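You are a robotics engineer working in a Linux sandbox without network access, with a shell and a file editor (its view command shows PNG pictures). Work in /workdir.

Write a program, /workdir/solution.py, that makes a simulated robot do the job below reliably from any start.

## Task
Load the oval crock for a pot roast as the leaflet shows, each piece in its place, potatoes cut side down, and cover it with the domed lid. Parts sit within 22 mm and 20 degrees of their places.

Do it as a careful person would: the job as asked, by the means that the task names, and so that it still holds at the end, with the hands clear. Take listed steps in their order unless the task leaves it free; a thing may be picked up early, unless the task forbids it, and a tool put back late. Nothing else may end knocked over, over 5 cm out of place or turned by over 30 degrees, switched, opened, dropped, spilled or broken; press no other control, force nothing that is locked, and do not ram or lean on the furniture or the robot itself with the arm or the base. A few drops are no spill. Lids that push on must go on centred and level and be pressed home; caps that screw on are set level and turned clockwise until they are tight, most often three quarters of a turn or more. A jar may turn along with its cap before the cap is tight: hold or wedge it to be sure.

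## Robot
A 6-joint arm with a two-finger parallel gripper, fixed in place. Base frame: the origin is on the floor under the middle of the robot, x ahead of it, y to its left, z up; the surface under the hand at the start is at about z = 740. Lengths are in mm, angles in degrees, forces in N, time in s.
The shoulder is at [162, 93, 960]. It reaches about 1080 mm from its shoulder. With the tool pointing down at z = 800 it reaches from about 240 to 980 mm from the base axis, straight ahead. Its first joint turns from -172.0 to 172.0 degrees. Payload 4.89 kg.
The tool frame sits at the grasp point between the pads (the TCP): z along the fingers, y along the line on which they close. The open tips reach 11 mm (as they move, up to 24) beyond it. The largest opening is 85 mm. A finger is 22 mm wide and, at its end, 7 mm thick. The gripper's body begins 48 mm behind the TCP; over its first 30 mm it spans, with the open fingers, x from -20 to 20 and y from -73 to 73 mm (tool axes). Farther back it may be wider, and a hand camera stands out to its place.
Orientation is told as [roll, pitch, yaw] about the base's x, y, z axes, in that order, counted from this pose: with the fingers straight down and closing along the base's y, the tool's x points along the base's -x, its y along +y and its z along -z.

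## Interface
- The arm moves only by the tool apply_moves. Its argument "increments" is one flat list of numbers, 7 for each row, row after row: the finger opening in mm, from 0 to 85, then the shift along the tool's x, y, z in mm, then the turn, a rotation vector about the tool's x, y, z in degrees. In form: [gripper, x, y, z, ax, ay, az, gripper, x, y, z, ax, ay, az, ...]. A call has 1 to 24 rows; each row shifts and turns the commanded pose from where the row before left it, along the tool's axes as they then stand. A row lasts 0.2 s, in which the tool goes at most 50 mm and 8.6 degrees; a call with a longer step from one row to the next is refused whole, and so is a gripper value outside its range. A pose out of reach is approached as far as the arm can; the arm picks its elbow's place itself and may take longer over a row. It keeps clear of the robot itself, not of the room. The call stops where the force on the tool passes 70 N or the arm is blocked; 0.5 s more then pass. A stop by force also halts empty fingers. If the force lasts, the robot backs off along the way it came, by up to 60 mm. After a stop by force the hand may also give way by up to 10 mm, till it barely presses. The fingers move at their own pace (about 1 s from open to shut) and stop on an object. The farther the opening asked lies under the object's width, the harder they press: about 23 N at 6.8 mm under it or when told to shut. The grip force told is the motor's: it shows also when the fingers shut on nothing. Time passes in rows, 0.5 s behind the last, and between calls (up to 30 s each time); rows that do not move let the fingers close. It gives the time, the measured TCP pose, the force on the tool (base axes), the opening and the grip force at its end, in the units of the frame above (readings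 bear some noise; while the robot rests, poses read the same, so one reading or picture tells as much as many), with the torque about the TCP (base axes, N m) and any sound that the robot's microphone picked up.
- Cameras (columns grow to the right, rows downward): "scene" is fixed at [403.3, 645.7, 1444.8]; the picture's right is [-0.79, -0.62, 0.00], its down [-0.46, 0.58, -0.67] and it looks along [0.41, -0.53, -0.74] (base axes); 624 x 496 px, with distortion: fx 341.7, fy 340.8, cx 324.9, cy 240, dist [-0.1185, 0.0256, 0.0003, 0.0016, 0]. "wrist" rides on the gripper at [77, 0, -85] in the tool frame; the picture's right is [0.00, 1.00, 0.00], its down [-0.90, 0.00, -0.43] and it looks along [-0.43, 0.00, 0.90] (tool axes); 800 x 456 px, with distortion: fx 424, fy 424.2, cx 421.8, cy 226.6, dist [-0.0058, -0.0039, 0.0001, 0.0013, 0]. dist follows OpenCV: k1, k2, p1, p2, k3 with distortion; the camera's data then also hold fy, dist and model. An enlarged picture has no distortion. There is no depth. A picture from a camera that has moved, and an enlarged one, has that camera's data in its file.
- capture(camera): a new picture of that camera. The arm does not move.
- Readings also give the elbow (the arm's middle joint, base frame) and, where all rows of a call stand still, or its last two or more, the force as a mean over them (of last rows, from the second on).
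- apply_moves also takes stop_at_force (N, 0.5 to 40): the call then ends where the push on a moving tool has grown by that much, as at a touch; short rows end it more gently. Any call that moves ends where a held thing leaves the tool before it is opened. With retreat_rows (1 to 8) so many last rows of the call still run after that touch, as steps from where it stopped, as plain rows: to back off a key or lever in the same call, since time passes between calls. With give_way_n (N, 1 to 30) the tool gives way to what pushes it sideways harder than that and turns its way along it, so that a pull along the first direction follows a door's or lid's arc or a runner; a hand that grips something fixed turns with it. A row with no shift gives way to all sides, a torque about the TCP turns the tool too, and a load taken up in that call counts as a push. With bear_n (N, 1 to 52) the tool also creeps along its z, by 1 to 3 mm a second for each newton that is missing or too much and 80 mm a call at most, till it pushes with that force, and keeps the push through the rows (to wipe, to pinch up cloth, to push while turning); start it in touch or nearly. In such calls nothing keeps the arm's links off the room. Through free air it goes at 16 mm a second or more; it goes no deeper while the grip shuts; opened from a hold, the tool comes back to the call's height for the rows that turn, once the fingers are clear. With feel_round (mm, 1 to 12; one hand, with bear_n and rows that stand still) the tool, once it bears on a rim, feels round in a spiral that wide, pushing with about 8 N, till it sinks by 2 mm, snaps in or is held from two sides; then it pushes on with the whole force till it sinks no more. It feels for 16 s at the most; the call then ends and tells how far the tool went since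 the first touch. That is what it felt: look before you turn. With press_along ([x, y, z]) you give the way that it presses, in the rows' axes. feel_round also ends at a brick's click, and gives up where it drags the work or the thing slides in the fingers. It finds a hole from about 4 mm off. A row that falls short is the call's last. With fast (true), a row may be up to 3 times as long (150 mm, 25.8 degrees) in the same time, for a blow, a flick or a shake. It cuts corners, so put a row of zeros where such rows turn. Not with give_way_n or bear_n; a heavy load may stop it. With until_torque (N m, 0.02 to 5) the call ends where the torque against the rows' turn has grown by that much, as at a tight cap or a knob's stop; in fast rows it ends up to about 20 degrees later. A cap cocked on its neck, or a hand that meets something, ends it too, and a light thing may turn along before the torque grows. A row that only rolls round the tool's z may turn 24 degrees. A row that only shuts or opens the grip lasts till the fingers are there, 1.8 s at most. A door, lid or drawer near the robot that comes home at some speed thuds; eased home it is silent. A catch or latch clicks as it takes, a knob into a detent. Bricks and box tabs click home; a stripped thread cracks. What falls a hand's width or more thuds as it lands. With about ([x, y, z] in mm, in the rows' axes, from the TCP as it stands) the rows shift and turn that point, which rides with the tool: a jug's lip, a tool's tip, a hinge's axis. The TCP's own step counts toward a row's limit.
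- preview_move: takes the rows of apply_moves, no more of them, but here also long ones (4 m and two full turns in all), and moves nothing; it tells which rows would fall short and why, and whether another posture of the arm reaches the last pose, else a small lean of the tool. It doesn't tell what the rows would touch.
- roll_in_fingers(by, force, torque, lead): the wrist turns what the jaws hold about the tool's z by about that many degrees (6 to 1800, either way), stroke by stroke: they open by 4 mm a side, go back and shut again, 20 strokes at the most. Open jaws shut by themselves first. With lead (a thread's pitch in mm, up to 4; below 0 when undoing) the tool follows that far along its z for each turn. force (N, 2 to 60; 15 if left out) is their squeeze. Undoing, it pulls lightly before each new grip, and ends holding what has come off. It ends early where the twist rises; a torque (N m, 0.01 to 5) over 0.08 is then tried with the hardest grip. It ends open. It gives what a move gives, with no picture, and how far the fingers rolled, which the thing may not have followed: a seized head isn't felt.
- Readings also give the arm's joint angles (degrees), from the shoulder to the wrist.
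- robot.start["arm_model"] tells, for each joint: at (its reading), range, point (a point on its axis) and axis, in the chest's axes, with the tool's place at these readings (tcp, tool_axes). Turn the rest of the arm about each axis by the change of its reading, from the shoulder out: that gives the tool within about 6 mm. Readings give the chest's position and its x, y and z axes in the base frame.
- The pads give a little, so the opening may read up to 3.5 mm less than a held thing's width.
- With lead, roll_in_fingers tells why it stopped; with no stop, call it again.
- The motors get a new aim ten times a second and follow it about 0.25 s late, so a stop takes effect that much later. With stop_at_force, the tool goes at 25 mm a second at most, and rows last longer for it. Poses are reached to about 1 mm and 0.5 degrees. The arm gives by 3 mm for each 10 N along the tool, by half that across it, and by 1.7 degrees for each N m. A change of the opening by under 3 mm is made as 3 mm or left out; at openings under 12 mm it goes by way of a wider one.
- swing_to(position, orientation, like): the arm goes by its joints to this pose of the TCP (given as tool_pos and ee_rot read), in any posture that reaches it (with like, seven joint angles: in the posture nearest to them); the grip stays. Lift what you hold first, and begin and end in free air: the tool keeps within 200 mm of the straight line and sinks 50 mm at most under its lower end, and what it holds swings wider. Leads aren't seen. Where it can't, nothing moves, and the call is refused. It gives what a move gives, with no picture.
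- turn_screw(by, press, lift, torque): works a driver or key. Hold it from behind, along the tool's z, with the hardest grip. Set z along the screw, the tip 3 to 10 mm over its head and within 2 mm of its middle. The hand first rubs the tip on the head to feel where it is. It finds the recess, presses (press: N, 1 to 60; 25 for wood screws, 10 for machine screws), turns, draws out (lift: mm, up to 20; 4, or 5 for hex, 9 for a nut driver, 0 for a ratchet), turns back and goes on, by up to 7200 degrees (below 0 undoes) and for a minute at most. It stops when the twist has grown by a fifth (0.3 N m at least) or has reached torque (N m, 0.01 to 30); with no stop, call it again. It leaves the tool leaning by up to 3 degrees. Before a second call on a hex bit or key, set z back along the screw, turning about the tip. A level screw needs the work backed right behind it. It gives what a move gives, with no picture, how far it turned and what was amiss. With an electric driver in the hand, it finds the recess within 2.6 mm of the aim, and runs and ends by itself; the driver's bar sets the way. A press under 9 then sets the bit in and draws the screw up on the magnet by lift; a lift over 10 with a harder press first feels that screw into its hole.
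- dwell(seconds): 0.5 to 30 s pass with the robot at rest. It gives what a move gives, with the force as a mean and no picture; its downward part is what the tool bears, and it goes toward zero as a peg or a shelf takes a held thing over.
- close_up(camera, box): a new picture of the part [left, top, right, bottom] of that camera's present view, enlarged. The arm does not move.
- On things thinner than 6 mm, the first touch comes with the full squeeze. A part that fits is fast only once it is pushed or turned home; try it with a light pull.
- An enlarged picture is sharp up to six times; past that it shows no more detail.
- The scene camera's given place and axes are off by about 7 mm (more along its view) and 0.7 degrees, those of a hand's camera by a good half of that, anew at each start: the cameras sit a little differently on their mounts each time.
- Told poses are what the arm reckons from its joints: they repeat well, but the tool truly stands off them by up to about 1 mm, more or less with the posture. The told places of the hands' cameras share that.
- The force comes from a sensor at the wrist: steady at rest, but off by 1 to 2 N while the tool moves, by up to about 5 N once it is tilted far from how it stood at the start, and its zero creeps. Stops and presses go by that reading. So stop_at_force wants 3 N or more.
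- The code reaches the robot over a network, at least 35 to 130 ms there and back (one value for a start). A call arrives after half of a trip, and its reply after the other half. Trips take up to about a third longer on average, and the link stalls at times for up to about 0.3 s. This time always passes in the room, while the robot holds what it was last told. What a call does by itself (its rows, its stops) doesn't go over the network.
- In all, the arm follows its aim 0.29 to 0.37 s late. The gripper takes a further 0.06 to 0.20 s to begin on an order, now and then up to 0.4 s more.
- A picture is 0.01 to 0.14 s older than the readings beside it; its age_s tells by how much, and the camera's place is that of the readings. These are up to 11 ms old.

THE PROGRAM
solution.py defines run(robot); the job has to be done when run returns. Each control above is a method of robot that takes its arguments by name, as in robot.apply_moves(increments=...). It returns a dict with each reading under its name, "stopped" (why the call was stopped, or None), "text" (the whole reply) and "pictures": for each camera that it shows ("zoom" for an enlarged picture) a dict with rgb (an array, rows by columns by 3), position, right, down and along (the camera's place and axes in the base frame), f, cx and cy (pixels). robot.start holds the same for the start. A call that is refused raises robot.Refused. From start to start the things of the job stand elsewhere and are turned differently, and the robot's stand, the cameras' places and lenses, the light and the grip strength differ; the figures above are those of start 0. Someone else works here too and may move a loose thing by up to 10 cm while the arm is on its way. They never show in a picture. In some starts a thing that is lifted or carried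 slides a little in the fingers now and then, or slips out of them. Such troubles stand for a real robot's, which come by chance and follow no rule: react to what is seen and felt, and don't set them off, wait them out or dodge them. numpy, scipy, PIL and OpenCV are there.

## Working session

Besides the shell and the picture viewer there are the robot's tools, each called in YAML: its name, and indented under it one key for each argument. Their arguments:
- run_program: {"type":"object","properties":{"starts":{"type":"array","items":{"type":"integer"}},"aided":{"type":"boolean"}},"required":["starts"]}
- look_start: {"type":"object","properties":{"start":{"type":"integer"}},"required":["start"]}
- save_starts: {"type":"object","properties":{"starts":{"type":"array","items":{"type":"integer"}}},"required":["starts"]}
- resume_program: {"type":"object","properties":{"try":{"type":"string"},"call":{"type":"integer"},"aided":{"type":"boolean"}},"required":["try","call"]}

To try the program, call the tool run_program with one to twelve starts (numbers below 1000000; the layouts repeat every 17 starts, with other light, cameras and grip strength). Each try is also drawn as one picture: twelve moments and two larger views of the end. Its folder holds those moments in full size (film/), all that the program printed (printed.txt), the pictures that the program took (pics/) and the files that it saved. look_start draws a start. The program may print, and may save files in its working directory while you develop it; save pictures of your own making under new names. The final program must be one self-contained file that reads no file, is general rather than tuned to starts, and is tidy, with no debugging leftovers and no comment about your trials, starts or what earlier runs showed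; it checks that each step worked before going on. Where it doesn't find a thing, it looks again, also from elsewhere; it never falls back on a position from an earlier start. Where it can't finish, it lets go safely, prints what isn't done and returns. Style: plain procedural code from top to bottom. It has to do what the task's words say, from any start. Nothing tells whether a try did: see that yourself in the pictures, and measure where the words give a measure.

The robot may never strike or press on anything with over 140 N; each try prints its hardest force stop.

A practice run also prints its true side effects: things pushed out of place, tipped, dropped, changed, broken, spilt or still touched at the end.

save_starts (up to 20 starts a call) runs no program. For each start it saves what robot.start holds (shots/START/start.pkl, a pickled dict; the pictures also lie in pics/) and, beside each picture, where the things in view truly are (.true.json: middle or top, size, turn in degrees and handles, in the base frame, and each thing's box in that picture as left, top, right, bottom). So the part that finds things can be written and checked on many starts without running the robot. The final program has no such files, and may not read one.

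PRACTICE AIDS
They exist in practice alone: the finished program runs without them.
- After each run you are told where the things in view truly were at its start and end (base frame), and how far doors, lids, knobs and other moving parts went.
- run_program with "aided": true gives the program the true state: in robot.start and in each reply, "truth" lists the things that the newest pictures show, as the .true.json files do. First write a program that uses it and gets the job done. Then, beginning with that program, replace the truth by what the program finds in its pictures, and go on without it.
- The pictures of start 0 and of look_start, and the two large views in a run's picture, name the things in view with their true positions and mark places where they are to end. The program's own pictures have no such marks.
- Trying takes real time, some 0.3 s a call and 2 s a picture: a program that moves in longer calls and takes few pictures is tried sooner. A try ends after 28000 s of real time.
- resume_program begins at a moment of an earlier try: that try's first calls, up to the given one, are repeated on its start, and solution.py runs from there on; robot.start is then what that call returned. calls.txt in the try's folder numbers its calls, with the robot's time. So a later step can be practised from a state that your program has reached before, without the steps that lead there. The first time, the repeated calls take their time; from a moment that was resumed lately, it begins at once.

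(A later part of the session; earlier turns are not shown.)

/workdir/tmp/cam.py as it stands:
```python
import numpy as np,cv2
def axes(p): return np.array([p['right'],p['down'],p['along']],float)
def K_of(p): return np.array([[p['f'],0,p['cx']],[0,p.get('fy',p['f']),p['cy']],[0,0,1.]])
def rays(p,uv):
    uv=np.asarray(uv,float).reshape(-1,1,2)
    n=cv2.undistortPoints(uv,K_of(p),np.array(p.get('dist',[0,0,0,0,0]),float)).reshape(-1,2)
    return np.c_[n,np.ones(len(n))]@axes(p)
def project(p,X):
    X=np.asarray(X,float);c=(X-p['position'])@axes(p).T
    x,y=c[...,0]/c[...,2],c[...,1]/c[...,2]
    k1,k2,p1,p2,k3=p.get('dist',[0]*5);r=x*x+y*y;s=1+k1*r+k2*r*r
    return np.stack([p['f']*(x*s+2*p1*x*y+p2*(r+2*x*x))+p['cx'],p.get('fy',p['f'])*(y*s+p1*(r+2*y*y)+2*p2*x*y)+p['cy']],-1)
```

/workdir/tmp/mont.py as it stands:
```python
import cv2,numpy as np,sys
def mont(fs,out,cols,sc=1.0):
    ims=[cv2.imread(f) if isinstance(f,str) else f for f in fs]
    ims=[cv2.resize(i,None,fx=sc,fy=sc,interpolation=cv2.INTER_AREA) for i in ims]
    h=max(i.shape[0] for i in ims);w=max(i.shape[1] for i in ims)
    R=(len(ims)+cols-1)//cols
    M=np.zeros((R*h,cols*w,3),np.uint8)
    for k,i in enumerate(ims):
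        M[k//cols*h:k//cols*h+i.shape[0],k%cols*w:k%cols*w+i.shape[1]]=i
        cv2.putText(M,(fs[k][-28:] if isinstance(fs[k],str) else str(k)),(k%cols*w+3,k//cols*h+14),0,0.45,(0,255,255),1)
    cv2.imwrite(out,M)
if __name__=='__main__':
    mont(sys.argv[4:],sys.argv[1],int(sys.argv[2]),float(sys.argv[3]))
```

run_program:
  starts: [5,16]
  aided: true

```text
start 5: the program ran to its end; ended at 34 s after 24 calls; force stops 0; side effects: none; picture: runs/007_start5/film.png
truly, at the start (base frame, mm): oval crock middle [524.0, -63.0, 776.0], turned -91.0 degrees; tied roast middle [298.0, -23.0, 779.0], turned -85.0 degrees; domed lid middle [461.0, 336.0, 783.0], turned -92.0 degrees; onion slice middle [609.0, -358.0, 758.0], turned -100.0 degrees; onion slice middle [763.0, -457.0, 748.0], turned 11.0 degrees; onion slice middle [595.0, -486.0, 758.0], turned 160.0 degrees; potato half middle [228.0, -604.0, 751.0], turned 106.0 degrees; potato half middle [314.0, -212.0, 751.0], turned -173.0 degrees; potato half middle [381.0, -492.0, 761.0], turned 138.0 degrees; potato half middle [292.0, -494.0, 761.0], turned 153.0 degrees; potato half middle [233.0, -222.0, 751.0], turned 147.0 degrees; potato half middle [376.0, -418.0, 761.0], turned -89.0 degrees; carrot slice middle [219.0, -454.0, 750.0], turned 7.0 degrees; carrot slice middle [693.0, -550.0, 750.0], turned 27.0 degrees; carrot slice middle [231.0, -397.0, 750.0], turned 14.0 degrees; carrot slice middle [450.0, -414.0, 760.0], turned -91.0 degrees
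truly, at the end (base frame, mm): oval crock middle [524.0, -63.0, 776.0], turned -91.0 degrees; tied roast middle [298.0, -23.0, 779.0], turned -85.0 degrees; domed lid middle [461.0, 336.0, 783.0], turned -92.0 degrees; onion slice middle [609.0, -358.0, 758.0], turned -100.0 degrees; onion slice middle [763.0, -457.0, 748.0], turned 11.0 degrees; onion slice middle [595.0, -486.0, 758.0], turned 160.0 degrees; potato half middle [228.0, -604.0, 751.0], turned 106.0 degrees; potato half middle [314.0, -212.0, 751.0], turned -173.0 degrees; potato half middle [381.0, -492.0, 761.0], turned 138.0 degrees; potato half middle [292.0, -494.0, 761.0], turned 153.0 degrees; potato half middle [233.0, -222.0, 751.0], turned 147.0 degrees; potato half middle [376.0, -418.0, 761.0], turned -89.0 degrees; carrot slice middle [219.0, -454.0, 750.0], turned 7.0 degrees; carrot slice middle [693.0, -550.0, 750.0], turned 27.0 degrees; carrot slice middle [231.0, -397.0, 750.0], turned 14.0 degrees; carrot slice middle [450.0, -414.0, 760.0], turned -91.0 degrees

start 16: the program ran to its end; ended at 44 s after 26 calls; force stops 0; side effects: none; picture: runs/007_start16/film.png
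truly, at the start (base frame, mm): oval crock middle [904.0, -128.0, 776.0], turned -135.0 degrees; tied roast middle [745.0, 53.0, 779.0], turned -141.0 degrees; domed lid middle [1116.0, 194.0, 783.0], turned -139.0 degrees; onion slice middle [743.0, -401.0, 758.0], turned -145.0 degrees; onion slice middle [693.0, -502.0, 758.0], turned 102.0 degrees; onion slice middle [814.0, -514.0, 748.0], turned 18.0 degrees; potato half middle [643.0, -64.0, 758.0], turned 69.0 degrees; potato half middle [410.0, -270.0, 761.0], turned 143.0 degrees; potato half middle [496.0, -101.0, 751.0], turned 167.0 degrees; potato half middle [415.0, -466.0, 751.0], turned -142.0 degrees; potato half middle [457.0, -315.0, 761.0], turned -119.0 degrees; potato half middle [536.0, -279.0, 761.0], turned -134.0 degrees; carrot slice middle [545.0, -61.0, 750.0], turned 133.0 degrees; carrot slice middle [285.0, -319.0, 750.0], turned -47.0 degrees; carrot slice middle [604.0, -150.0, 750.0], turned 54.0 degrees; carrot slice middle [591.0, -328.0, 760.0], turned -136.0 degrees
truly, at the end (base frame, mm): oval crock middle [904.0, -128.0, 776.0], turned -135.0 degrees; tied roast middle [745.0, 53.0, 779.0], turned -141.0 degrees; domed lid middle [1116.0, 194.0, 783.0], turned -139.0 degrees; onion slice middle [743.0, -401.0, 758.0], turned -145.0 degrees; onion slice middle [693.0, -502.0, 758.0], turned 102.0 degrees; onion slice middle [814.0, -514.0, 748.0], turned 18.0 degrees; potato half middle [643.0, -64.0, 758.0], turned 69.0 degrees; potato half middle [410.0, -270.0, 761.0], turned 143.0 degrees; potato half middle [496.0, -101.0, 751.0], turned 167.0 degrees; potato half middle [415.0, -466.0, 751.0], turned -142.0 degrees; potato half middle [457.0, -315.0, 761.0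], turned -119.0 degrees; potato half middle [536.0, -279.0, 761.0], turned -134.0 degrees; carrot slice middle [545.0, -61.0, 750.0], turned 133.0 degrees; carrot slice middle [285.0, -319.0, 750.0], turned -47.0 degrees; carrot slice middle [604.0, -150.0, 750.0], turned 54.0 degrees; carrot slice middle [591.0, -328.0, 760.0], turned -136.0 degrees
```

```bash
cd /workdir; ls runs; python3 tmp/mont.py tmp/a.png 4 0.55 runs/007*/pics/0[0-9][1-9]*wrist.png runs/007*/pics/0[1-9]0*wrist.png runs/008*/pics/0[0-9][1-9]*wrist.png runs/008*/pics/0[1-9]0*wrist.png
```

```text
002_start1
003_start0
004_start3
005_start0
006_start15
007_start16
007_start5[ WARN:0@0.247] global loadsave.cpp:275 findDecoder imread_('runs/008*/pics/0[0-9][1-9]*wrist.png'): can't open/read file: check file path/integrity
[ WARN:0@0.247] global loadsave.cpp:275 findDecoder imread_('runs/008*/pics/0[1-9]0*wrist.png'): can't open/read file: check file path/integrity
Traceback (most recent call last):
  File "/workdir/tmp/mont.py", line 13, in <module>
    mont(sys.argv[4:],sys.argv[1],int(sys.argv[2]),float(sys.argv[3]))
    ~~~~^^^^^^^^^^^^^^^^^^^^^^^^^^^^^^^^^^^^^^^^^^^^^^^^^^^^^^^^^^^^^^
  File "/workdir/tmp/mont.py", line 4, in mont
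    ims=[cv2.resize(i,None,fx=sc,fy=sc,interpolation=cv2.INTER_AREA) for i in ims]
         ~~~~~~~~~~^^^^^^^^^^^^^^^^^^^^^^^^^^^^^^^^^^^^^^^^^^^^^^^^^
cv2.error: OpenCV(4.12.0) /io/opencv/modules/imgproc/src/resize.cpp:4208: error: (-215:Assertion failed) !ssize.empty() in function 'resize'
```

View /workdir/tmp/a.png

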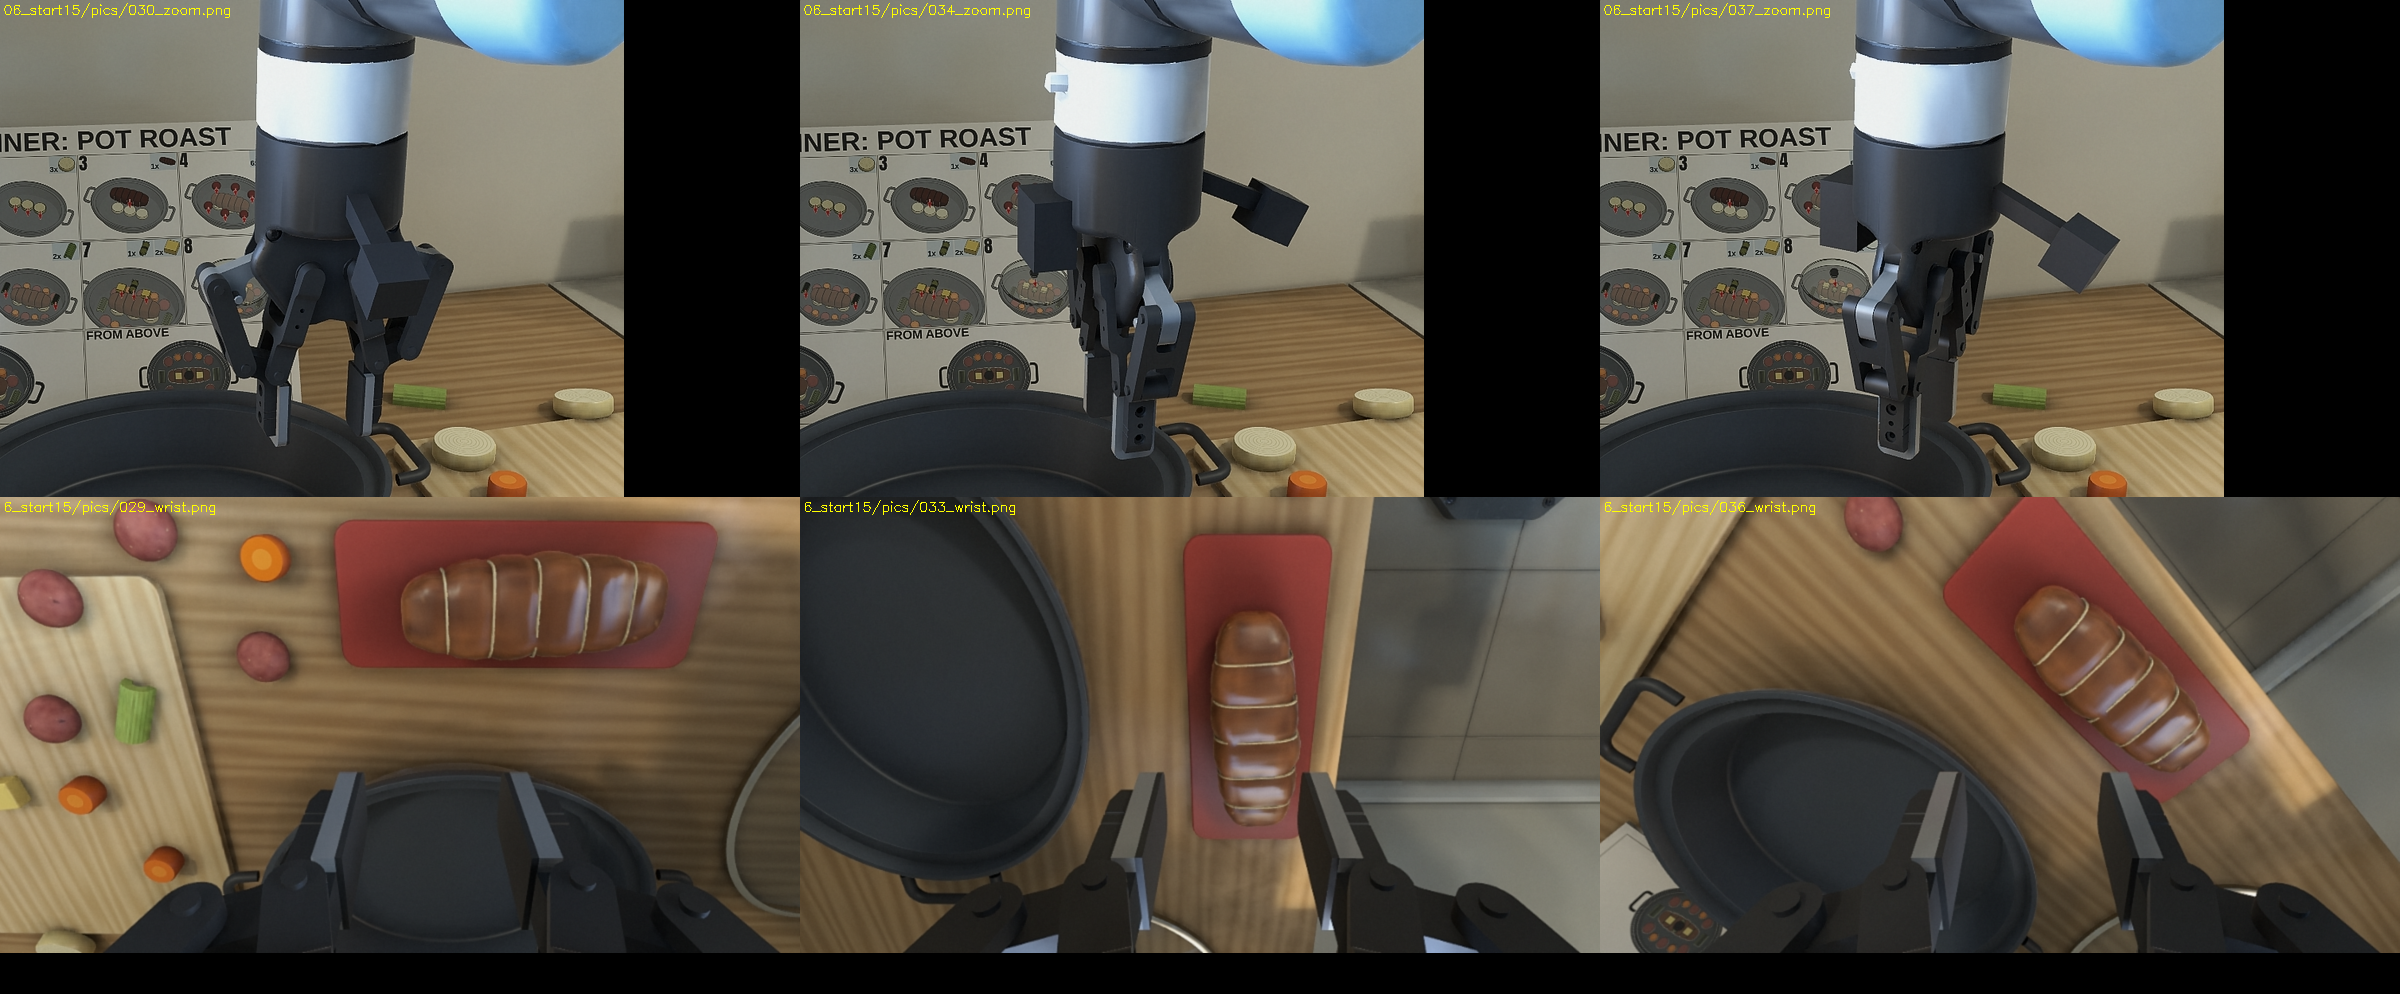

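```bash
cd /workdir; python3 - <<'E'
import pickle,sys
sys.path.insert(0,'tmp')
from mont import mont
ims=[]
for s in (5,16):
    T,o=pickle.load(open(f'runs/007_start{s}/survey.pkl','rb'))
    ims+=[p['rgb'][:,:,::-1].copy() for p in o]
mont(ims,'tmp/a.png',4,0.5)
E
```

```text
(no output)
```

View /workdir/tmp/a.png

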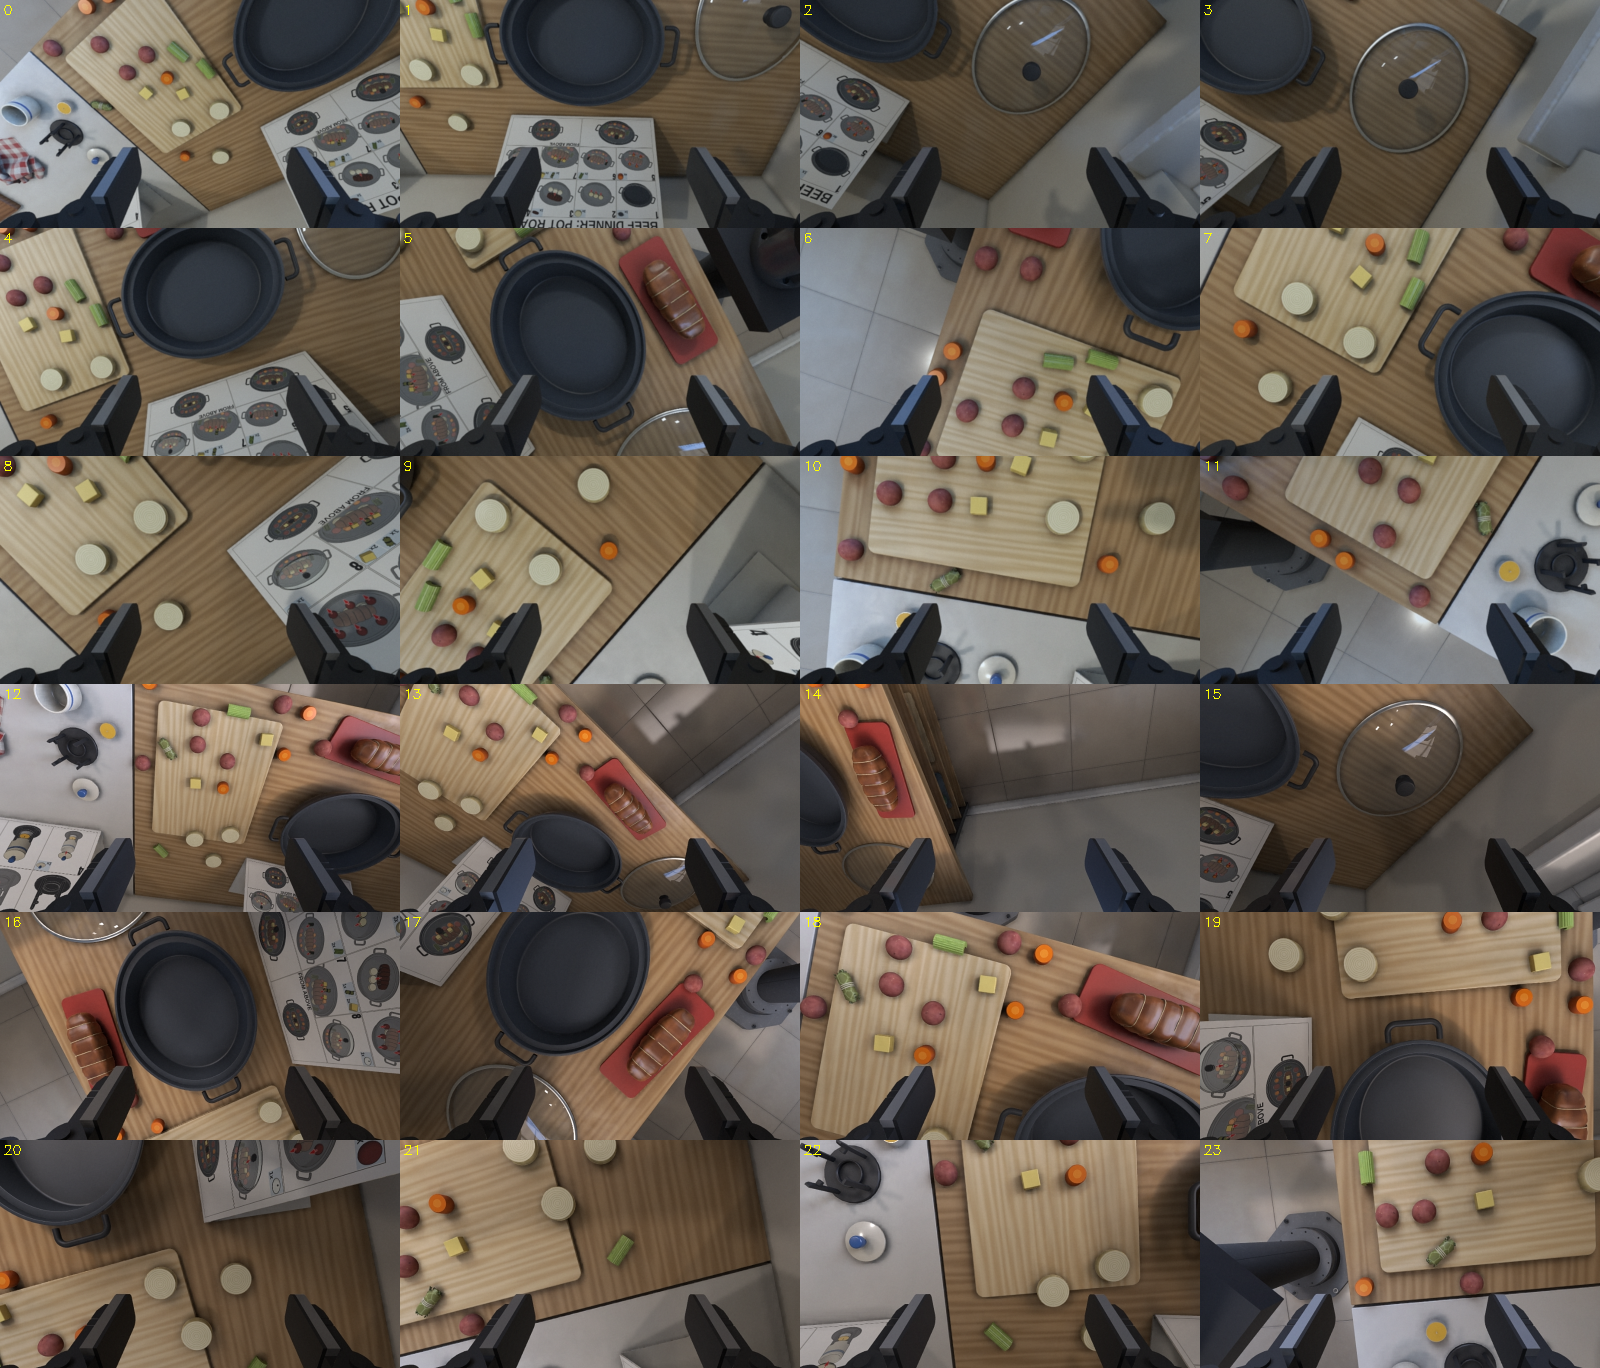

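run_program:
  starts: [0,1,2,3,4,6,7,8,9,10,11,13]
  aided: true

```text
start 0: the program ran to its end; ended at 44 s after 25 calls; force stops 0; side effects: none; picture: runs/008_start0/film.png
truly, at the start (base frame, mm): oval crock middle [777.0, 312.0, 776.0], turned -93.0 degrees; tied roast middle [534.0, 322.0, 779.0], turned -85.0 degrees; domed lid middle [711.0, 714.0, 783.0], turned -84.0 degrees; onion slice middle [859.0, -8.0, 758.0], turned -100.0 degrees; onion slice middle [695.0, 18.0, 758.0], turned -95.0 degrees; onion slice middle [1015.0, -30.0, 748.0], turned -99.0 degrees; potato half middle [629.0, -278.0, 751.0], turned -153.0 degrees; potato half middle [509.0, 130.0, 751.0], turned 77.0 degrees; potato half middle [769.0, -80.0, 761.0], turned 97.0 degrees; potato half middle [535.0, -252.0, 761.0], turned -146.0 degrees; potato half middle [692.0, -207.0, 761.0], turned 17.0 degrees; potato half middle [626.0, -68.0, 761.0], turned -89.0 degrees; carrot slice middle [468.0, -107.0, 750.0], turned 24.0 degrees; carrot slice middle [488.0, -188.0, 750.0], turned -67.0 degrees; carrot slice middle [866.0, -213.0, 760.0], turned 173.0 degrees; carrot slice middle [700.0, -64.0, 760.0], turned -91.0 degrees
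truly, at the end (base frame, mm): oval crock middle [777.0, 312.0, 776.0], turned -93.0 degrees; tied roast middle [534.0, 322.0, 779.0], turned -85.0 degrees; domed lid middle [711.0, 714.0, 783.0], turned -84.0 degrees; onion slice middle [859.0, -8.0, 758.0], turned -100.0 degrees; onion slice middle [695.0, 18.0, 758.0], turned -95.0 degrees; onion slice middle [1015.0, -30.0, 748.0], turned -99.0 degrees; potato half middle [629.0, -278.0, 751.0], turned -153.0 degrees; potato half middle [509.0, 130.0, 751.0], turned 77.0 degrees; potato half middle [769.0, -80.0, 761.0], turned 97.0 degrees; potato half middle [535.0, -252.0, 761.0], turned -146.0 degrees; potato half middle [692.0, -207.0, 761.0], turned 17.0 degrees; potato half middle [626.0, -68.0, 761.0], turned -89.0 degrees; carrot slice middle [468.0, -107.0, 750.0], turned 24.0 degrees; carrot slice middle [488.0, -188.0, 750.0], turned -67.0 degrees; carrot slice middle [866.0, -213.0, 760.0], turned 173.0 degrees; carrot slice middle [700.0, -64.0, 760.0], turned -91.0 degrees

start 1: the program ran to its end; ended at 50 s after 26 calls; force stops 0; side effects: none; picture: runs/008_start1/film.png
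truly, at the start (base frame, mm): oval crock middle [830.0, 392.0, 776.0], turned -90.0 degrees; tied roast middle [576.0, 432.0, 779.0], turned -90.0 degrees; domed lid middle [759.0, 787.0, 783.0], turned -84.0 degrees; onion slice middle [909.0, 92.0, 758.0], turned -100.0 degrees; onion slice middle [964.0, -14.0, 755.0], turned 133.0 degrees; onion slice middle [960.0, -117.0, 755.0], turned 19.0 degrees; potato half middle [587.0, 153.0, 760.0], turned 36.0 degrees; potato half middle [595.0, 74.0, 761.0], turned -175.0 degrees; potato half middle [521.0, -80.0, 751.0], turned 77.0 degrees; potato half middle [752.0, -126.0, 761.0], turned 51.0 degrees; potato half middle [661.0, -41.0, 761.0], turned 171.0 degrees; potato half middle [676.0, 32.0, 761.0], turned -89.0 degrees; carrot slice middle [600.0, -194.0, 750.0], turned 163.0 degrees; carrot slice middle [815.0, -80.0, 760.0], turned 120.0 degrees; carrot slice middle [633.0, 302.0, 756.0], turned 58.0 degrees; carrot slice middle [750.0, 36.0, 760.0], turned -91.0 degrees
truly, at the end (base frame, mm): oval crock middle [830.0, 392.0, 776.0], turned -90.0 degrees; tied roast middle [576.0, 432.0, 779.0], turned -90.0 degrees; domed lid middle [759.0, 787.0, 783.0], turned -84.0 degrees; onion slice middle [909.0, 92.0, 758.0], turned -100.0 degrees; onion slice middle [964.0, -14.0, 755.0], turned 133.0 degrees; onion slice middle [960.0, -117.0, 755.0], turned 19.0 degrees; potato half middle [587.0, 153.0, 760.0], turned 36.0 degrees; potato half middle [595.0, 74.0, 761.0], turned -175.0 degrees; potato half middle [521.0, -80.0, 751.0], turned 77.0 degrees; potato half middle [752.0, -126.0, 761.0], turned 51.0 degrees; potato half middle [661.0, -41.0, 761.0], turned 171.0 degrees; potato half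 middle [676.0, 32.0, 761.0], turned -89.0 degrees; carrot slice middle [600.0, -194.0, 750.0], turned 163.0 degrees; carrot slice middle [815.0, -80.0, 760.0], turned 120.0 degrees; carrot slice middle [633.0, 302.0, 756.0], turned 58.0 degrees; carrot slice middle [750.0, 36.0, 760.0], turned -91.0 degrees

start 2: the program ran to its end; ended at 41 s after 26 calls; force stops 0; side effects: none; picture: runs/008_start2/film.png
truly, at the start (base frame, mm): oval crock middle [837.0, 284.0, 776.0], turned -89.0 degrees; tied roast middle [584.0, 313.0, 779.0], turned -87.0 degrees; domed lid middle [759.0, 722.0, 783.0], turned -93.0 degrees; onion slice middle [909.0, -8.0, 758.0], turned -100.0 degrees; onion slice middle [954.0, -195.0, 757.0], turned 95.0 degrees; onion slice middle [786.0, 5.0, 758.0], turned -162.0 degrees; potato half middle [517.0, 178.0, 758.0], turned -154.0 degrees; potato half middle [593.0, -252.0, 761.0], turned -120.0 degrees; potato half middle [576.0, 87.0, 751.0], turned -22.0 degrees; potato half middle [617.0, -123.0, 761.0], turned 175.0 degrees; potato half middle [526.0, -86.0, 751.0], turned 162.0 degrees; potato half middle [676.0, -68.0, 761.0], turned -89.0 degrees; carrot slice middle [603.0, -3.0, 760.0], turned -128.0 degrees; carrot slice middle [814.0, -284.0, 750.0], turned 110.0 degrees; carrot slice middle [1068.0, -9.0, 750.0], turned -6.0 degrees; carrot slice middle [750.0, -64.0, 760.0], turned -91.0 degrees
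truly, at the end (base frame, mm): oval crock middle [837.0, 284.0, 776.0], turned -89.0 degrees; tied roast middle [584.0, 313.0, 779.0], turned -87.0 degrees; domed lid middle [759.0, 722.0, 783.0], turned -93.0 degrees; onion slice middle [909.0, -8.0, 758.0], turned -100.0 degrees; onion slice middle [954.0, -195.0, 757.0], turned 95.0 degrees; onion slice middle [786.0, 5.0, 758.0], turned -162.0 degrees; potato half middle [517.0, 178.0, 758.0], turned -154.0 degrees; potato half middle [593.0, -252.0, 761.0], turned -120.0 degrees; potato half middle [576.0, 87.0, 751.0], turned -22.0 degrees; potato half middle [617.0, -123.0, 761.0], turned 175.0 degrees; potato half middle [526.0, -86.0, 751.0], turned 162.0 degrees; potato half middle [676.0, -68.0, 761.0], turned -89.0 degrees; carrot slice middle [603.0, -3.0, 760.0], turned -128.0 degrees; carrot slice middle [814.0, -284.0, 750.0], turned 110.0 degrees; carrot slice middle [1068.0, -9.0, 750.0], turned -6.0 degrees; carrot slice middle [750.0, -64.0, 760.0], turned -91.0 degrees

start 3: the program ran to its end; ended at 48 s after 27 calls; force stops 0; side effects: none; picture: runs/008_start3/film.png
truly, at the start (base frame, mm): oval crock middle [847.0, 363.0, 776.0], turned -91.0 degrees; tied roast middle [594.0, 360.0, 779.0], turned -89.0 degrees; domed lid middle [726.0, 761.0, 783.0], turned -94.0 degrees; onion slice middle [909.0, 42.0, 758.0], turned -100.0 degrees; onion slice middle [929.0, -50.0, 758.0], turned -173.0 degrees; onion slice middle [849.0, -74.0, 758.0], turned 156.0 degrees; potato half middle [530.0, 143.0, 751.0], turned 107.0 degrees; potato half middle [665.0, -144.0, 761.0], turned 5.0 degrees; potato half middle [656.0, 164.0, 751.0], turned -85.0 degrees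; potato half middle [551.0, -98.0, 758.0], turned 47.0 degrees; potato half middle [808.0, 86.0, 761.0], turned -71.0 degrees; potato half middle [676.0, -18.0, 761.0], turned -89.0 degrees; carrot slice middle [520.0, 40.0, 750.0], turned -150.0 degrees; carrot slice middle [1013.0, 55.0, 750.0], turned 48.0 degrees; carrot slice middle [648.0, -238.0, 750.0], turned 94.0 degrees; carrot slice middle [750.0, -14.0, 760.0], turned -91.0 degrees
truly, at the end (base frame, mm): oval crock middle [847.0, 363.0, 776.0], turned -91.0 degrees; tied roast middle [594.0, 360.0, 779.0], turned -89.0 degrees; domed lid middle [726.0, 761.0, 783.0], turned -94.0 degrees; onion slice middle [909.0, 42.0, 758.0], turned -100.0 degrees; onion slice middle [929.0, -50.0, 758.0], turned -173.0 degrees; onion slice middle [849.0, -74.0, 758.0], turned 156.0 degrees; potato half middle [530.0, 143.0, 751.0], turned 107.0 degrees; potato half middle [665.0, -144.0, 761.0], turned 5.0 degrees; potato half middle [656.0, 164.0, 751.0], turned -85.0 degrees; potato half middle [551.0, -98.0, 758.0], turned 47.0 degrees; potato half middle [808.0, 86.0, 761.0], turned -71.0 degrees; potato half middle [676.0, -18.0, 761.0], turned -89.0 degrees; carrot slice middle [520.0, 40.0, 750.0], turned -150.0 degrees; carrot slice middle [1013.0, 55.0, 750.0], turned 48.0 degrees; carrot slice middle [648.0, -238.0, 750.0], turned 94.0 degrees; carrot slice middle [750.0, -14.0, 760.0], turned -91.0 degrees

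start 4: the program ran to its end; ended at 41 s after 24 calls; force stops 0; side effects: none; picture: runs/008_start4/film.png
truly, at the start (base frame, mm): oval crock middle [742.0, 359.0, 776.0], turned -91.0 degrees; tied roast middle [488.0, 333.0, 779.0], turned -96.0 degrees; domed lid middle [640.0, 736.0, 783.0], turned -88.0 degrees; onion slice middle [809.0, 42.0, 758.0], turned -100.0 degrees; onion slice middle [753.0, -252.0, 748.0], turned 51.0 degrees; onion slice middle [981.0, -218.0, 748.0], turned -55.0 degrees; potato half middle [481.0, 10.0, 761.0], turned 95.0 degrees; potato half middle [582.0, 66.0, 761.0], turned -85.0 degrees; potato half middle [650.0, -259.0, 751.0], turned -59.0 degrees; potato half middle [715.0, -99.0, 761.0], turned -160.0 degrees; potato half middle [488.0, 195.0, 761.0], turned 124.0 degrees; potato half middle [576.0, -18.0, 761.0], turned -89.0 degrees; carrot slice middle [987.0, 51.0, 750.0], turned -32.0 degrees; carrot slice middle [475.0, -196.0, 760.0], turned 105.0 degrees; carrot slice middle [583.0, -234.0, 750.0], turned -175.0 degrees; carrot slice middle [650.0, -14.0, 760.0], turned -91.0 degrees
truly, at the end (base frame, mm): oval crock middle [742.0, 359.0, 776.0], turned -91.0 degrees; tied roast middle [488.0, 333.0, 779.0], turned -96.0 degrees; domed lid middle [640.0, 736.0, 783.0], turned -88.0 degrees; onion slice middle [809.0, 42.0, 758.0], turned -100.0 degrees; onion slice middle [753.0, -252.0, 748.0], turned 51.0 degrees; onion slice middle [981.0, -218.0, 748.0], turned -55.0 degrees; potato half middle [481.0, 10.0, 761.0], turned 95.0 degrees; potato half middle [582.0, 66.0, 761.0], turned -85.0 degrees; potato half middle [650.0, -259.0, 751.0], turned -59.0 degrees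; potato half middle [715.0, -99.0, 761.0], turned -160.0 degrees; potato half middle [488.0, 195.0, 761.0], turned 124.0 degrees; potato half middle [576.0, -18.0, 761.0], turned -89.0 degrees; carrot slice middle [987.0, 51.0, 750.0], turned -32.0 degrees; carrot slice middle [475.0, -196.0, 760.0], turned 105.0 degrees; carrot slice middle [583.0, -234.0, 750.0], turned -175.0 degrees; carrot slice middle [650.0, -14.0, 760.0], turned -91.0 degrees

start 6: the program ran to its end; ended at 40 s after 24 calls; force stops 0; side effects: none; picture: runs/008_start6/film.png
truly, at the start (base frame, mm): oval crock middle [737.0, 354.0, 776.0], turned -89.0 degrees; tied roast middle [481.0, 347.0, 779.0], turned -86.0 degrees; domed lid middle [650.0, 761.0, 783.0], turned -93.0 degrees; onion slice middle [809.0, 42.0, 758.0], turned -100.0 degrees; onion slice middle [858.0, -57.0, 756.0], turned -132.0 degrees; onion slice middle [724.0, -201.0, 758.0], turned 37.0 degrees; potato half middle [430.0, 189.0, 757.0], turned 162.0 degrees; potato half middle [419.0, 85.0, 751.0], turned 9.0 degrees; potato half middle [525.0, -136.0, 761.0], turned -153.0 degrees; potato half middle [513.0, -12.0, 761.0], turned -55.0 degrees; potato half middle [425.0, -37.0, 751.0], turned 135.0 degrees; potato half middle [576.0, -18.0, 761.0], turned -89.0 degrees; carrot slice middle [476.0, -248.0, 750.0], turned 138.0 degrees; carrot slice middle [562.0, -225.0, 750.0], turned 107.0 degrees; carrot slice middle [996.0, -129.0, 750.0], turned 82.0 degrees; carrot slice middle [650.0, -14.0, 760.0], turned -91.0 degrees
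truly, at the end (base frame, mm): oval crock middle [737.0, 354.0, 776.0], turned -89.0 degrees; tied roast middle [481.0, 347.0, 779.0], turned -86.0 degrees; domed lid middle [650.0, 761.0, 783.0], turned -93.0 degrees; onion slice middle [809.0, 42.0, 758.0], turned -100.0 degrees; onion slice middle [858.0, -57.0, 756.0], turned -132.0 degrees; onion slice middle [724.0, -201.0, 758.0], turned 37.0 degrees; potato half middle [430.0, 189.0, 757.0], turned 162.0 degrees; potato half middle [419.0, 85.0, 751.0], turned 9.0 degrees; potato half middle [525.0, -136.0, 761.0], turned -153.0 degrees; potato half middle [513.0, -12.0, 761.0], turned -55.0 degrees; potato half middle [425.0, -37.0, 751.0], turned 135.0 degrees; potato half middle [576.0, -18.0, 761.0], turned -89.0 degrees; carrot slice middle [476.0, -248.0, 750.0], turned 138.0 degrees; carrot slice middle [562.0, -225.0, 750.0], turned 107.0 degrees; carrot slice middle [996.0, -129.0, 750.0], turned 82.0 degrees; carrot slice middle [650.0, -14.0, 760.0], turned -91.0 degrees

start 7: the program ran to its end; ended at 44 s after 26 calls; force stops 0; side effects: none; picture: runs/008_start7/film.png
truly, at the start (base frame, mm): oval crock middle [888.0, 305.0, 776.0], turned -87.0 degrees; tied roast middle [619.0, 272.0, 779.0], turned -86.0 degrees; domed lid middle [813.0, 706.0, 783.0], turned -89.0 degrees; onion slice middle [959.0, -8.0, 758.0], turned -100.0 degrees; onion slice middle [947.0, -119.0, 758.0], turned -166.0 degrees; onion slice middle [1084.0, -215.0, 748.0], turned -41.0 degrees; potato half middle [574.0, 79.0, 751.0], turned -42.0 degrees; potato half middle [571.0, -208.0, 751.0], turned 89.0 degrees; potato half middle [598.0, -55.0, 758.0], turned 122.0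 degrees; potato half middle [574.0, -274.0, 751.0], turned 94.0 degrees; potato half middle [691.0, -2.0, 761.0], turned -21.0 degrees; potato half middle [726.0, -68.0, 761.0], turned -89.0 degrees; carrot slice middle [980.0, -210.0, 760.0], turned -63.0 degrees; carrot slice middle [881.0, -285.0, 750.0], turned 119.0 degrees; carrot slice middle [664.0, 89.0, 750.0], turned 134.0 degrees; carrot slice middle [800.0, -64.0, 760.0], turned -91.0 degrees
truly, at the end (base frame, mm): oval crock middle [888.0, 305.0, 776.0], turned -87.0 degrees; tied roast middle [619.0, 272.0, 779.0], turned -86.0 degrees; domed lid middle [813.0, 706.0, 783.0], turned -89.0 degrees; onion slice middle [959.0, -8.0, 758.0], turned -100.0 degrees; onion slice middle [947.0, -119.0, 758.0], turned -166.0 degrees; onion slice middle [1084.0, -215.0, 748.0], turned -41.0 degrees; potato half middle [574.0, 79.0, 751.0], turned -42.0 degrees; potato half middle [571.0, -208.0, 751.0], turned 89.0 degrees; potato half middle [598.0, -55.0, 758.0], turned 122.0 degrees; potato half middle [574.0, -274.0, 751.0], turned 94.0 degrees; potato half middle [691.0, -2.0, 761.0], turned -21.0 degrees; potato half middle [726.0, -68.0, 761.0], turned -89.0 degrees; carrot slice middle [980.0, -210.0, 760.0], turned -63.0 degrees; carrot slice middle [881.0, -285.0, 750.0], turned 119.0 degrees; carrot slice middle [664.0, 89.0, 750.0], turned 134.0 degrees; carrot slice middle [800.0, -64.0, 760.0], turned -91.0 degrees

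start 8: the program ran to its end; ended at 35 s after 24 calls; force stops 0; side effects: none; picture: runs/008_start8/film.png
truly, at the start (base frame, mm): oval crock middle [591.0, 5.0, 776.0], turned -89.0 degrees; tied roast middle [335.0, -8.0, 779.0], turned -87.0 degrees; domed lid middle [511.0, 391.0, 783.0], turned -91.0 degrees; onion slice middle [659.0, -308.0, 758.0], turned -100.0 degrees; onion slice middle [859.0, -384.0, 748.0], turned 100.0 degrees; onion slice middle [666.0, -545.0, 758.0], turned 94.0 degrees; potato half middle [493.0, -303.0, 761.0], turned -89.0 degrees; potato half middle [298.0, -432.0, 758.0], turned -41.0 degrees; potato half middle [390.0, -212.0, 751.0], turned -10.0 degrees; potato half middle [584.0, -304.0, 761.0], turned 155.0 degrees; potato half middle [292.0, -181.0, 751.0], turned -68.0 degrees; potato half middle [426.0, -368.0, 761.0], turned -89.0 degrees; carrot slice middle [282.0, -360.0, 750.0], turned 83.0 degrees; carrot slice middle [314.0, -580.0, 750.0], turned 27.0 degrees; carrot slice middle [740.0, -311.0, 750.0], turned -153.0 degrees; carrot slice middle [500.0, -364.0, 760.0], turned -91.0 degrees
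truly, at the end (base frame, mm): oval crock middle [591.0, 5.0, 776.0], turned -89.0 degrees; domed lid middle [511.0, 391.0, 783.0], turned -91.0 degrees; onion slice middle [659.0, -308.0, 758.0], turned -100.0 degrees; onion slice middle [859.0, -384.0, 748.0], turned 100.0 degrees; onion slice middle [666.0, -545.0, 758.0], turned 94.0 degrees; potato half middle [298.0, -432.0, 758.0], turned -41.0 degrees; potato half middle [390.0, -212.0, 751.0], turned -10.0 degrees; potato half middle [292.0, -181.0, 751.0], turned -68.0 degrees; potato half middle [426.0, -368.0, 761.0], turned -89.0 degrees; carrot slice middle [282.0, -360.0, 750.0], turned 83.0 degrees; carrot slice middle [314.0, -580.0, 750.0], turned 27.0 degrees; carrot slice middle [740.0, -311.0, 750.0], turned -153.0 degrees; carrot slice middle [500.0, -364.0, 760.0], turned -91.0 degrees; celery piece middle [441.0, -428.0, 758.0], turned -92.0 degrees; celery piece middle [570.0, -454.0, 758.0], turned -93.0 degrees; butter pat middle [500.0, -440.0, 757.0], turned -83.0 degrees

start 9: the program ran to its end; ended at 40 s after 24 calls; force stops 0; side effects: none; picture: runs/008_start9/film.png
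truly, at the start (base frame, mm): oval crock middle [713.0, 367.0, 776.0], turned -90.0 degrees; tied roast middle [486.0, 356.0, 779.0], turned -85.0 degrees; domed lid middle [636.0, 763.0, 783.0], turned -93.0 degrees; onion slice middle [809.0, 42.0, 758.0], turned -100.0 degrees; onion slice middle [838.0, -73.0, 758.0], turned -175.0 degrees; onion slice middle [809.0, -195.0, 758.0], turned -41.0 degrees; potato half middle [563.0, -172.0, 761.0], turned 117.0 degrees; potato half middle [641.0, -200.0, 761.0], turned -69.0 degrees; potato half middle [499.0, -90.0, 761.0], turned -93.0 degrees; potato half middle [430.0, -179.0, 751.0], turned 71.0 degrees; potato half middle [531.0, 50.0, 761.0], turned -2.0 degrees; potato half middle [576.0, -18.0, 761.0], turned -89.0 degrees; carrot slice middle [419.0, -100.0, 750.0], turned -137.0 degrees; carrot slice middle [471.0, -252.0, 750.0], turned 130.0 degrees; carrot slice middle [518.0, 140.0, 750.0], turned 121.0 degrees; carrot slice middle [650.0, -14.0, 760.0], turned -91.0 degrees
truly, at the end (base frame, mm): oval crock middle [713.0, 367.0, 776.0], turned -90.0 degrees; tied roast middle [486.0, 356.0, 779.0], turned -85.0 degrees; domed lid middle [636.0, 763.0, 783.0], turned -93.0 degrees; onion slice middle [809.0, 42.0, 758.0], turned -100.0 degrees; onion slice middle [838.0, -73.0, 758.0], turned -175.0 degrees; onion slice middle [809.0, -195.0, 758.0], turned -41.0 degrees; potato half middle [563.0, -172.0, 761.0], turned 117.0 degrees; potato half middle [641.0, -200.0, 761.0], turned -69.0 degrees; potato half middle [499.0, -90.0, 761.0], turned -93.0 degrees; potato half middle [430.0, -179.0, 751.0], turned 71.0 degrees; potato half middle [531.0, 50.0, 761.0], turned -2.0 degrees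; potato half middle [576.0, -18.0, 761.0], turned -89.0 degrees; carrot slice middle [419.0, -100.0, 750.0], turned -137.0 degrees; carrot slice middle [471.0, -252.0, 750.0], turned 130.0 degrees; carrot slice middle [518.0, 140.0, 750.0], turned 121.0 degrees; carrot slice middle [650.0, -14.0, 760.0], turned -91.0 degrees

start 10: the program ran to its end; ended at 49 s after 27 calls; force stops 0; side effects: none; picture: runs/008_start10/film.png
truly, at the start (base frame, mm): oval crock middle [817.0, 397.0, 776.0], turned -87.0 degrees; tied roast middle [572.0, 413.0, 779.0], turned -86.0 degrees; domed lid middle [754.0, 783.0, 783.0], turned -86.0 degrees; onion slice middle [909.0, 92.0, 758.0], turned -100.0 degrees; onion slice middle [688.0, -44.0, 758.0], turned -105.0 degrees; onion slice middle [1091.0, -13.0, 748.0], turned 110.0 degrees; potato half middle [611.0, 71.0, 761.0], turned 82.0 degrees; potato half middle [798.0, 95.0, 761.0], turned -159.0 degrees; potato half middle [544.0, -156.0, 757.0], turned -94.0 degrees; potato half middle [507.0, 2.0, 751.0], turned 144.0 degrees; potato half middle [540.0, 197.0, 751.0], turned 9.0 degrees; potato half middle [676.0, 32.0, 761.0], turned -89.0 degrees; carrot slice middle [612.0, -148.0, 760.0], turned -74.0 degrees; carrot slice middle [998.0, -107.0, 750.0], turned -1.0 degrees; carrot slice middle [673.0, 113.0, 760.0], turned 39.0 degrees; carrot slice middle [750.0, 36.0, 760.0], turned -91.0 degrees
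truly, at the end (base frame, mm): oval crock middle [817.0, 397.0, 776.0], turned -87.0 degrees; tied roast middle [572.0, 413.0, 779.0], turned -86.0 degrees; domed lid middle [754.0, 783.0, 783.0], turned -86.0 degrees; onion slice middle [909.0, 92.0, 758.0], turned -100.0 degrees; onion slice middle [688.0, -44.0, 758.0], turned -105.0 degrees; onion slice middle [1091.0, -13.0, 748.0], turned 110.0 degrees; potato half middle [611.0, 71.0, 761.0], turned 82.0 degrees; potato half middle [798.0, 95.0, 761.0], turned -159.0 degrees; potato half middle [544.0, -156.0, 757.0], turned -94.0 degrees; potato half middle [507.0, 2.0, 751.0], turned 144.0 degrees; potato half middle [540.0, 197.0, 751.0], turned 9.0 degrees; potato half middle [676.0, 32.0, 761.0], turned -89.0 degrees; carrot slice middle [612.0, -148.0, 760.0], turned -74.0 degrees; carrot slice middle [998.0, -107.0, 750.0], turned -1.0 degrees; carrot slice middle [673.0, 113.0, 760.0], turned 39.0 degrees; carrot slice middle [750.0, 36.0, 760.0], turned -91.0 degrees

start 11: the program ran to its end; ended at 42 s after 26 calls; force stops 0; side effects: none; picture: runs/008_start11/film.png
truly, at the start (base frame, mm): oval crock middle [843.0, 332.0, 776.0], turned -89.0 degrees; tied roast middle [588.0, 350.0, 779.0], turned -84.0 degrees; domed lid middle [781.0, 719.0, 783.0], turned -86.0 degrees; onion slice middle [909.0, 42.0, 758.0], turned -100.0 degrees; onion slice middle [946.0, -34.0, 758.0], turned -172.0 degrees; onion slice middle [961.0, -241.0, 748.0], turned 85.0 degrees; potato half middle [831.0, -164.0, 761.0], turned -107.0 degrees; potato half middle [603.0, 203.0, 759.0], turned -137.0 degrees; potato half middle [689.0, -220.0, 757.0], turned 21.0 degrees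; potato half middle [651.0, -137.0, 761.0], turned -166.0 degrees; potato half middle [564.0, -14.0, 761.0], turned -9.0 degrees; potato half middle [676.0, -18.0, 761.0], turned -89.0 degrees; carrot slice middle [806.0, -99.0, 760.0], turned -154.0 degrees; carrot slice middle [543.0, 77.0, 755.0], turned -179.0 degrees; carrot slice middle [624.0, 141.0, 750.0], turned 52.0 degrees; carrot slice middle [750.0, -14.0, 760.0], turned -91.0 degrees
truly, at the end (base frame, mm): oval crock middle [843.0, 332.0, 776.0], turned -89.0 degrees; tied roast middle [588.0, 350.0, 779.0], turned -84.0 degrees; domed lid middle [781.0, 719.0, 783.0], turned -86.0 degrees; onion slice middle [909.0, 42.0, 758.0], turned -100.0 degrees; onion slice middle [946.0, -34.0, 758.0], turned -172.0 degrees; onion slice middle [961.0, -241.0, 748.0], turned 85.0 degrees; potato half middle [831.0, -164.0, 761.0], turned -107.0 degrees; potato half middle [603.0, 203.0, 759.0], turned -137.0 degrees; potato half middle [689.0, -220.0, 757.0], turned 21.0 degrees; potato half middle [651.0, -137.0, 761.0], turned -166.0 degrees; potato half middle [564.0, -14.0, 761.0], turned -9.0 degrees; potato half middle [676.0, -18.0, 761.0], turned -89.0 degrees; carrot slice middle [806.0, -99.0, 760.0], turned -154.0 degrees; carrot slice middle [543.0, 77.0, 755.0], turned -179.0 degrees; carrot slice middle [624.0, 141.0, 750.0], turned 52.0 degrees; carrot slice middle [750.0, -14.0, 760.0], turned -91.0 degrees

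start 13: the program ran to its end; ended at 48 s after 26 calls; force stops 0; side effects: none; picture: runs/008_start13/film.png
truly, at the start (base frame, mm): oval crock middle [823.0, 399.0, 776.0], turned -88.0 degrees; tied roast middle [590.0, 402.0, 779.0], turned -85.0 degrees; domed lid middle [734.0, 813.0, 783.0], turned -81.0 degrees; onion slice middle [909.0, 92.0, 758.0], turned -100.0 degrees; onion slice middle [906.0, -5.0, 758.0], turned -92.0 degrees; onion slice middle [946.0, -89.0, 758.0], turned 39.0 degrees; potato half middle [506.0, -97.0, 751.0], turned 59.0 degrees; potato half middle [522.0, 155.0, 751.0], turned -117.0 degrees; potato half middle [853.0, -166.0, 758.0], turned 55.0 degrees; potato half middle [675.0, -60.0, 761.0], turned -139.0 degrees; potato half middle [606.0, 69.0, 761.0], turned 112.0 degrees; potato half middle [676.0, 32.0, 761.0], turned -89.0 degrees; carrot slice middle [842.0, 3.0, 760.0], turned -97.0 degrees; carrot slice middle [658.0, -193.0, 750.0], turned 171.0 degrees; carrot slice middle [800.0, 63.0, 760.0], turned -160.0 degrees; carrot slice middle [750.0, 36.0, 760.0], turned -91.0 degrees
truly, at the end (base frame, mm): oval crock middle [823.0, 399.0, 776.0], turned -88.0 degrees; tied roast middle [590.0, 402.0, 779.0], turned -85.0 degrees; domed lid middle [734.0, 813.0, 783.0], turned -81.0 degrees; onion slice middle [909.0, 92.0, 758.0], turned -100.0 degrees; onion slice middle [906.0, -5.0, 758.0], turned -92.0 degrees; onion slice middle [946.0, -89.0, 758.0], turned 39.0 degrees; potato half middle [506.0, -97.0, 751.0], turned 59.0 degrees; potato half middle [522.0, 155.0, 751.0], turned -117.0 degrees; potato half middle [853.0, -166.0, 758.0], turned 55.0 degrees; potato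 half middle [675.0, -60.0, 761.0], turned -139.0 degrees; potato half middle [606.0, 69.0, 761.0], turned 112.0 degrees; potato half middle [676.0, 32.0, 761.0], turned -89.0 degrees; carrot slice middle [842.0, 3.0, 760.0], turned -97.0 degrees; carrot slice middle [658.0, -193.0, 750.0], turned 171.0 degrees; carrot slice middle [800.0, 63.0, 760.0], turned -160.0 degrees; carrot slice middle [750.0, 36.0, 760.0], turned -91.0 degrees
```

```bash
cd /workdir
python3 - <<'E'
import pickle,sys,glob,cv2,numpy as np
sys.path.insert(0,'tmp')
from mont import mont
from cam import *
ims=[];stat={}
fm=np.ones((456,800),np.uint8);cv2.fillPoly(fm,[np.array([[0,456],[0,400],[150,370],[230,280],[295,280],[295,360],[230,456]]),np.array([[800,456],[800,400],[700,360],[610,275],[545,275],[545,360],[610,456]])],0)
for f in sorted(glob.glob('runs/00[78]*/survey.pkl')):
    T,o=pickle.load(open(f,'rb'))
    c=T[0];C=np.array(c['centre']);a=np.radians(round((c['yaw']+90)/45)*45)
    V=np.array([np.cos(a),np.sin(a),0]);U=np.array([-V[1],V[0],0]);C[2]=755
    u,v=np.meshgrid(np.arange(760,-840,-2.5),np.arange(480,-420,-2.5))
    X=C+u[...,None]*U+v[...,None]*V
    best=np.full(u.shape,1e9);im=np.zeros(u.shape+(3,),np.uint8)
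    for p in o:
        m=project(p,X).astype(np.float32);d=X-p['position']
        ok=(cv2.remap(fm,m[...,0],m[...,1],cv2.INTER_NEAREST)>0)&(d@p['along']>0.6*np.linalg.norm(d,axis=-1))
        q=np.where(ok,np.hypot(d[...,0],d[...,1]),1e9);w=q<best;best[w]=q[w]
        im[w]=cv2.remap(p['rgb'][:,:,::-1].copy(),m[...,0],m[...,1],cv2.INTER_LINEAR)[w]
    ims.append(im)
mont(ims,'tmp/a.png',3,1)
E
```

```text
(no output)
```

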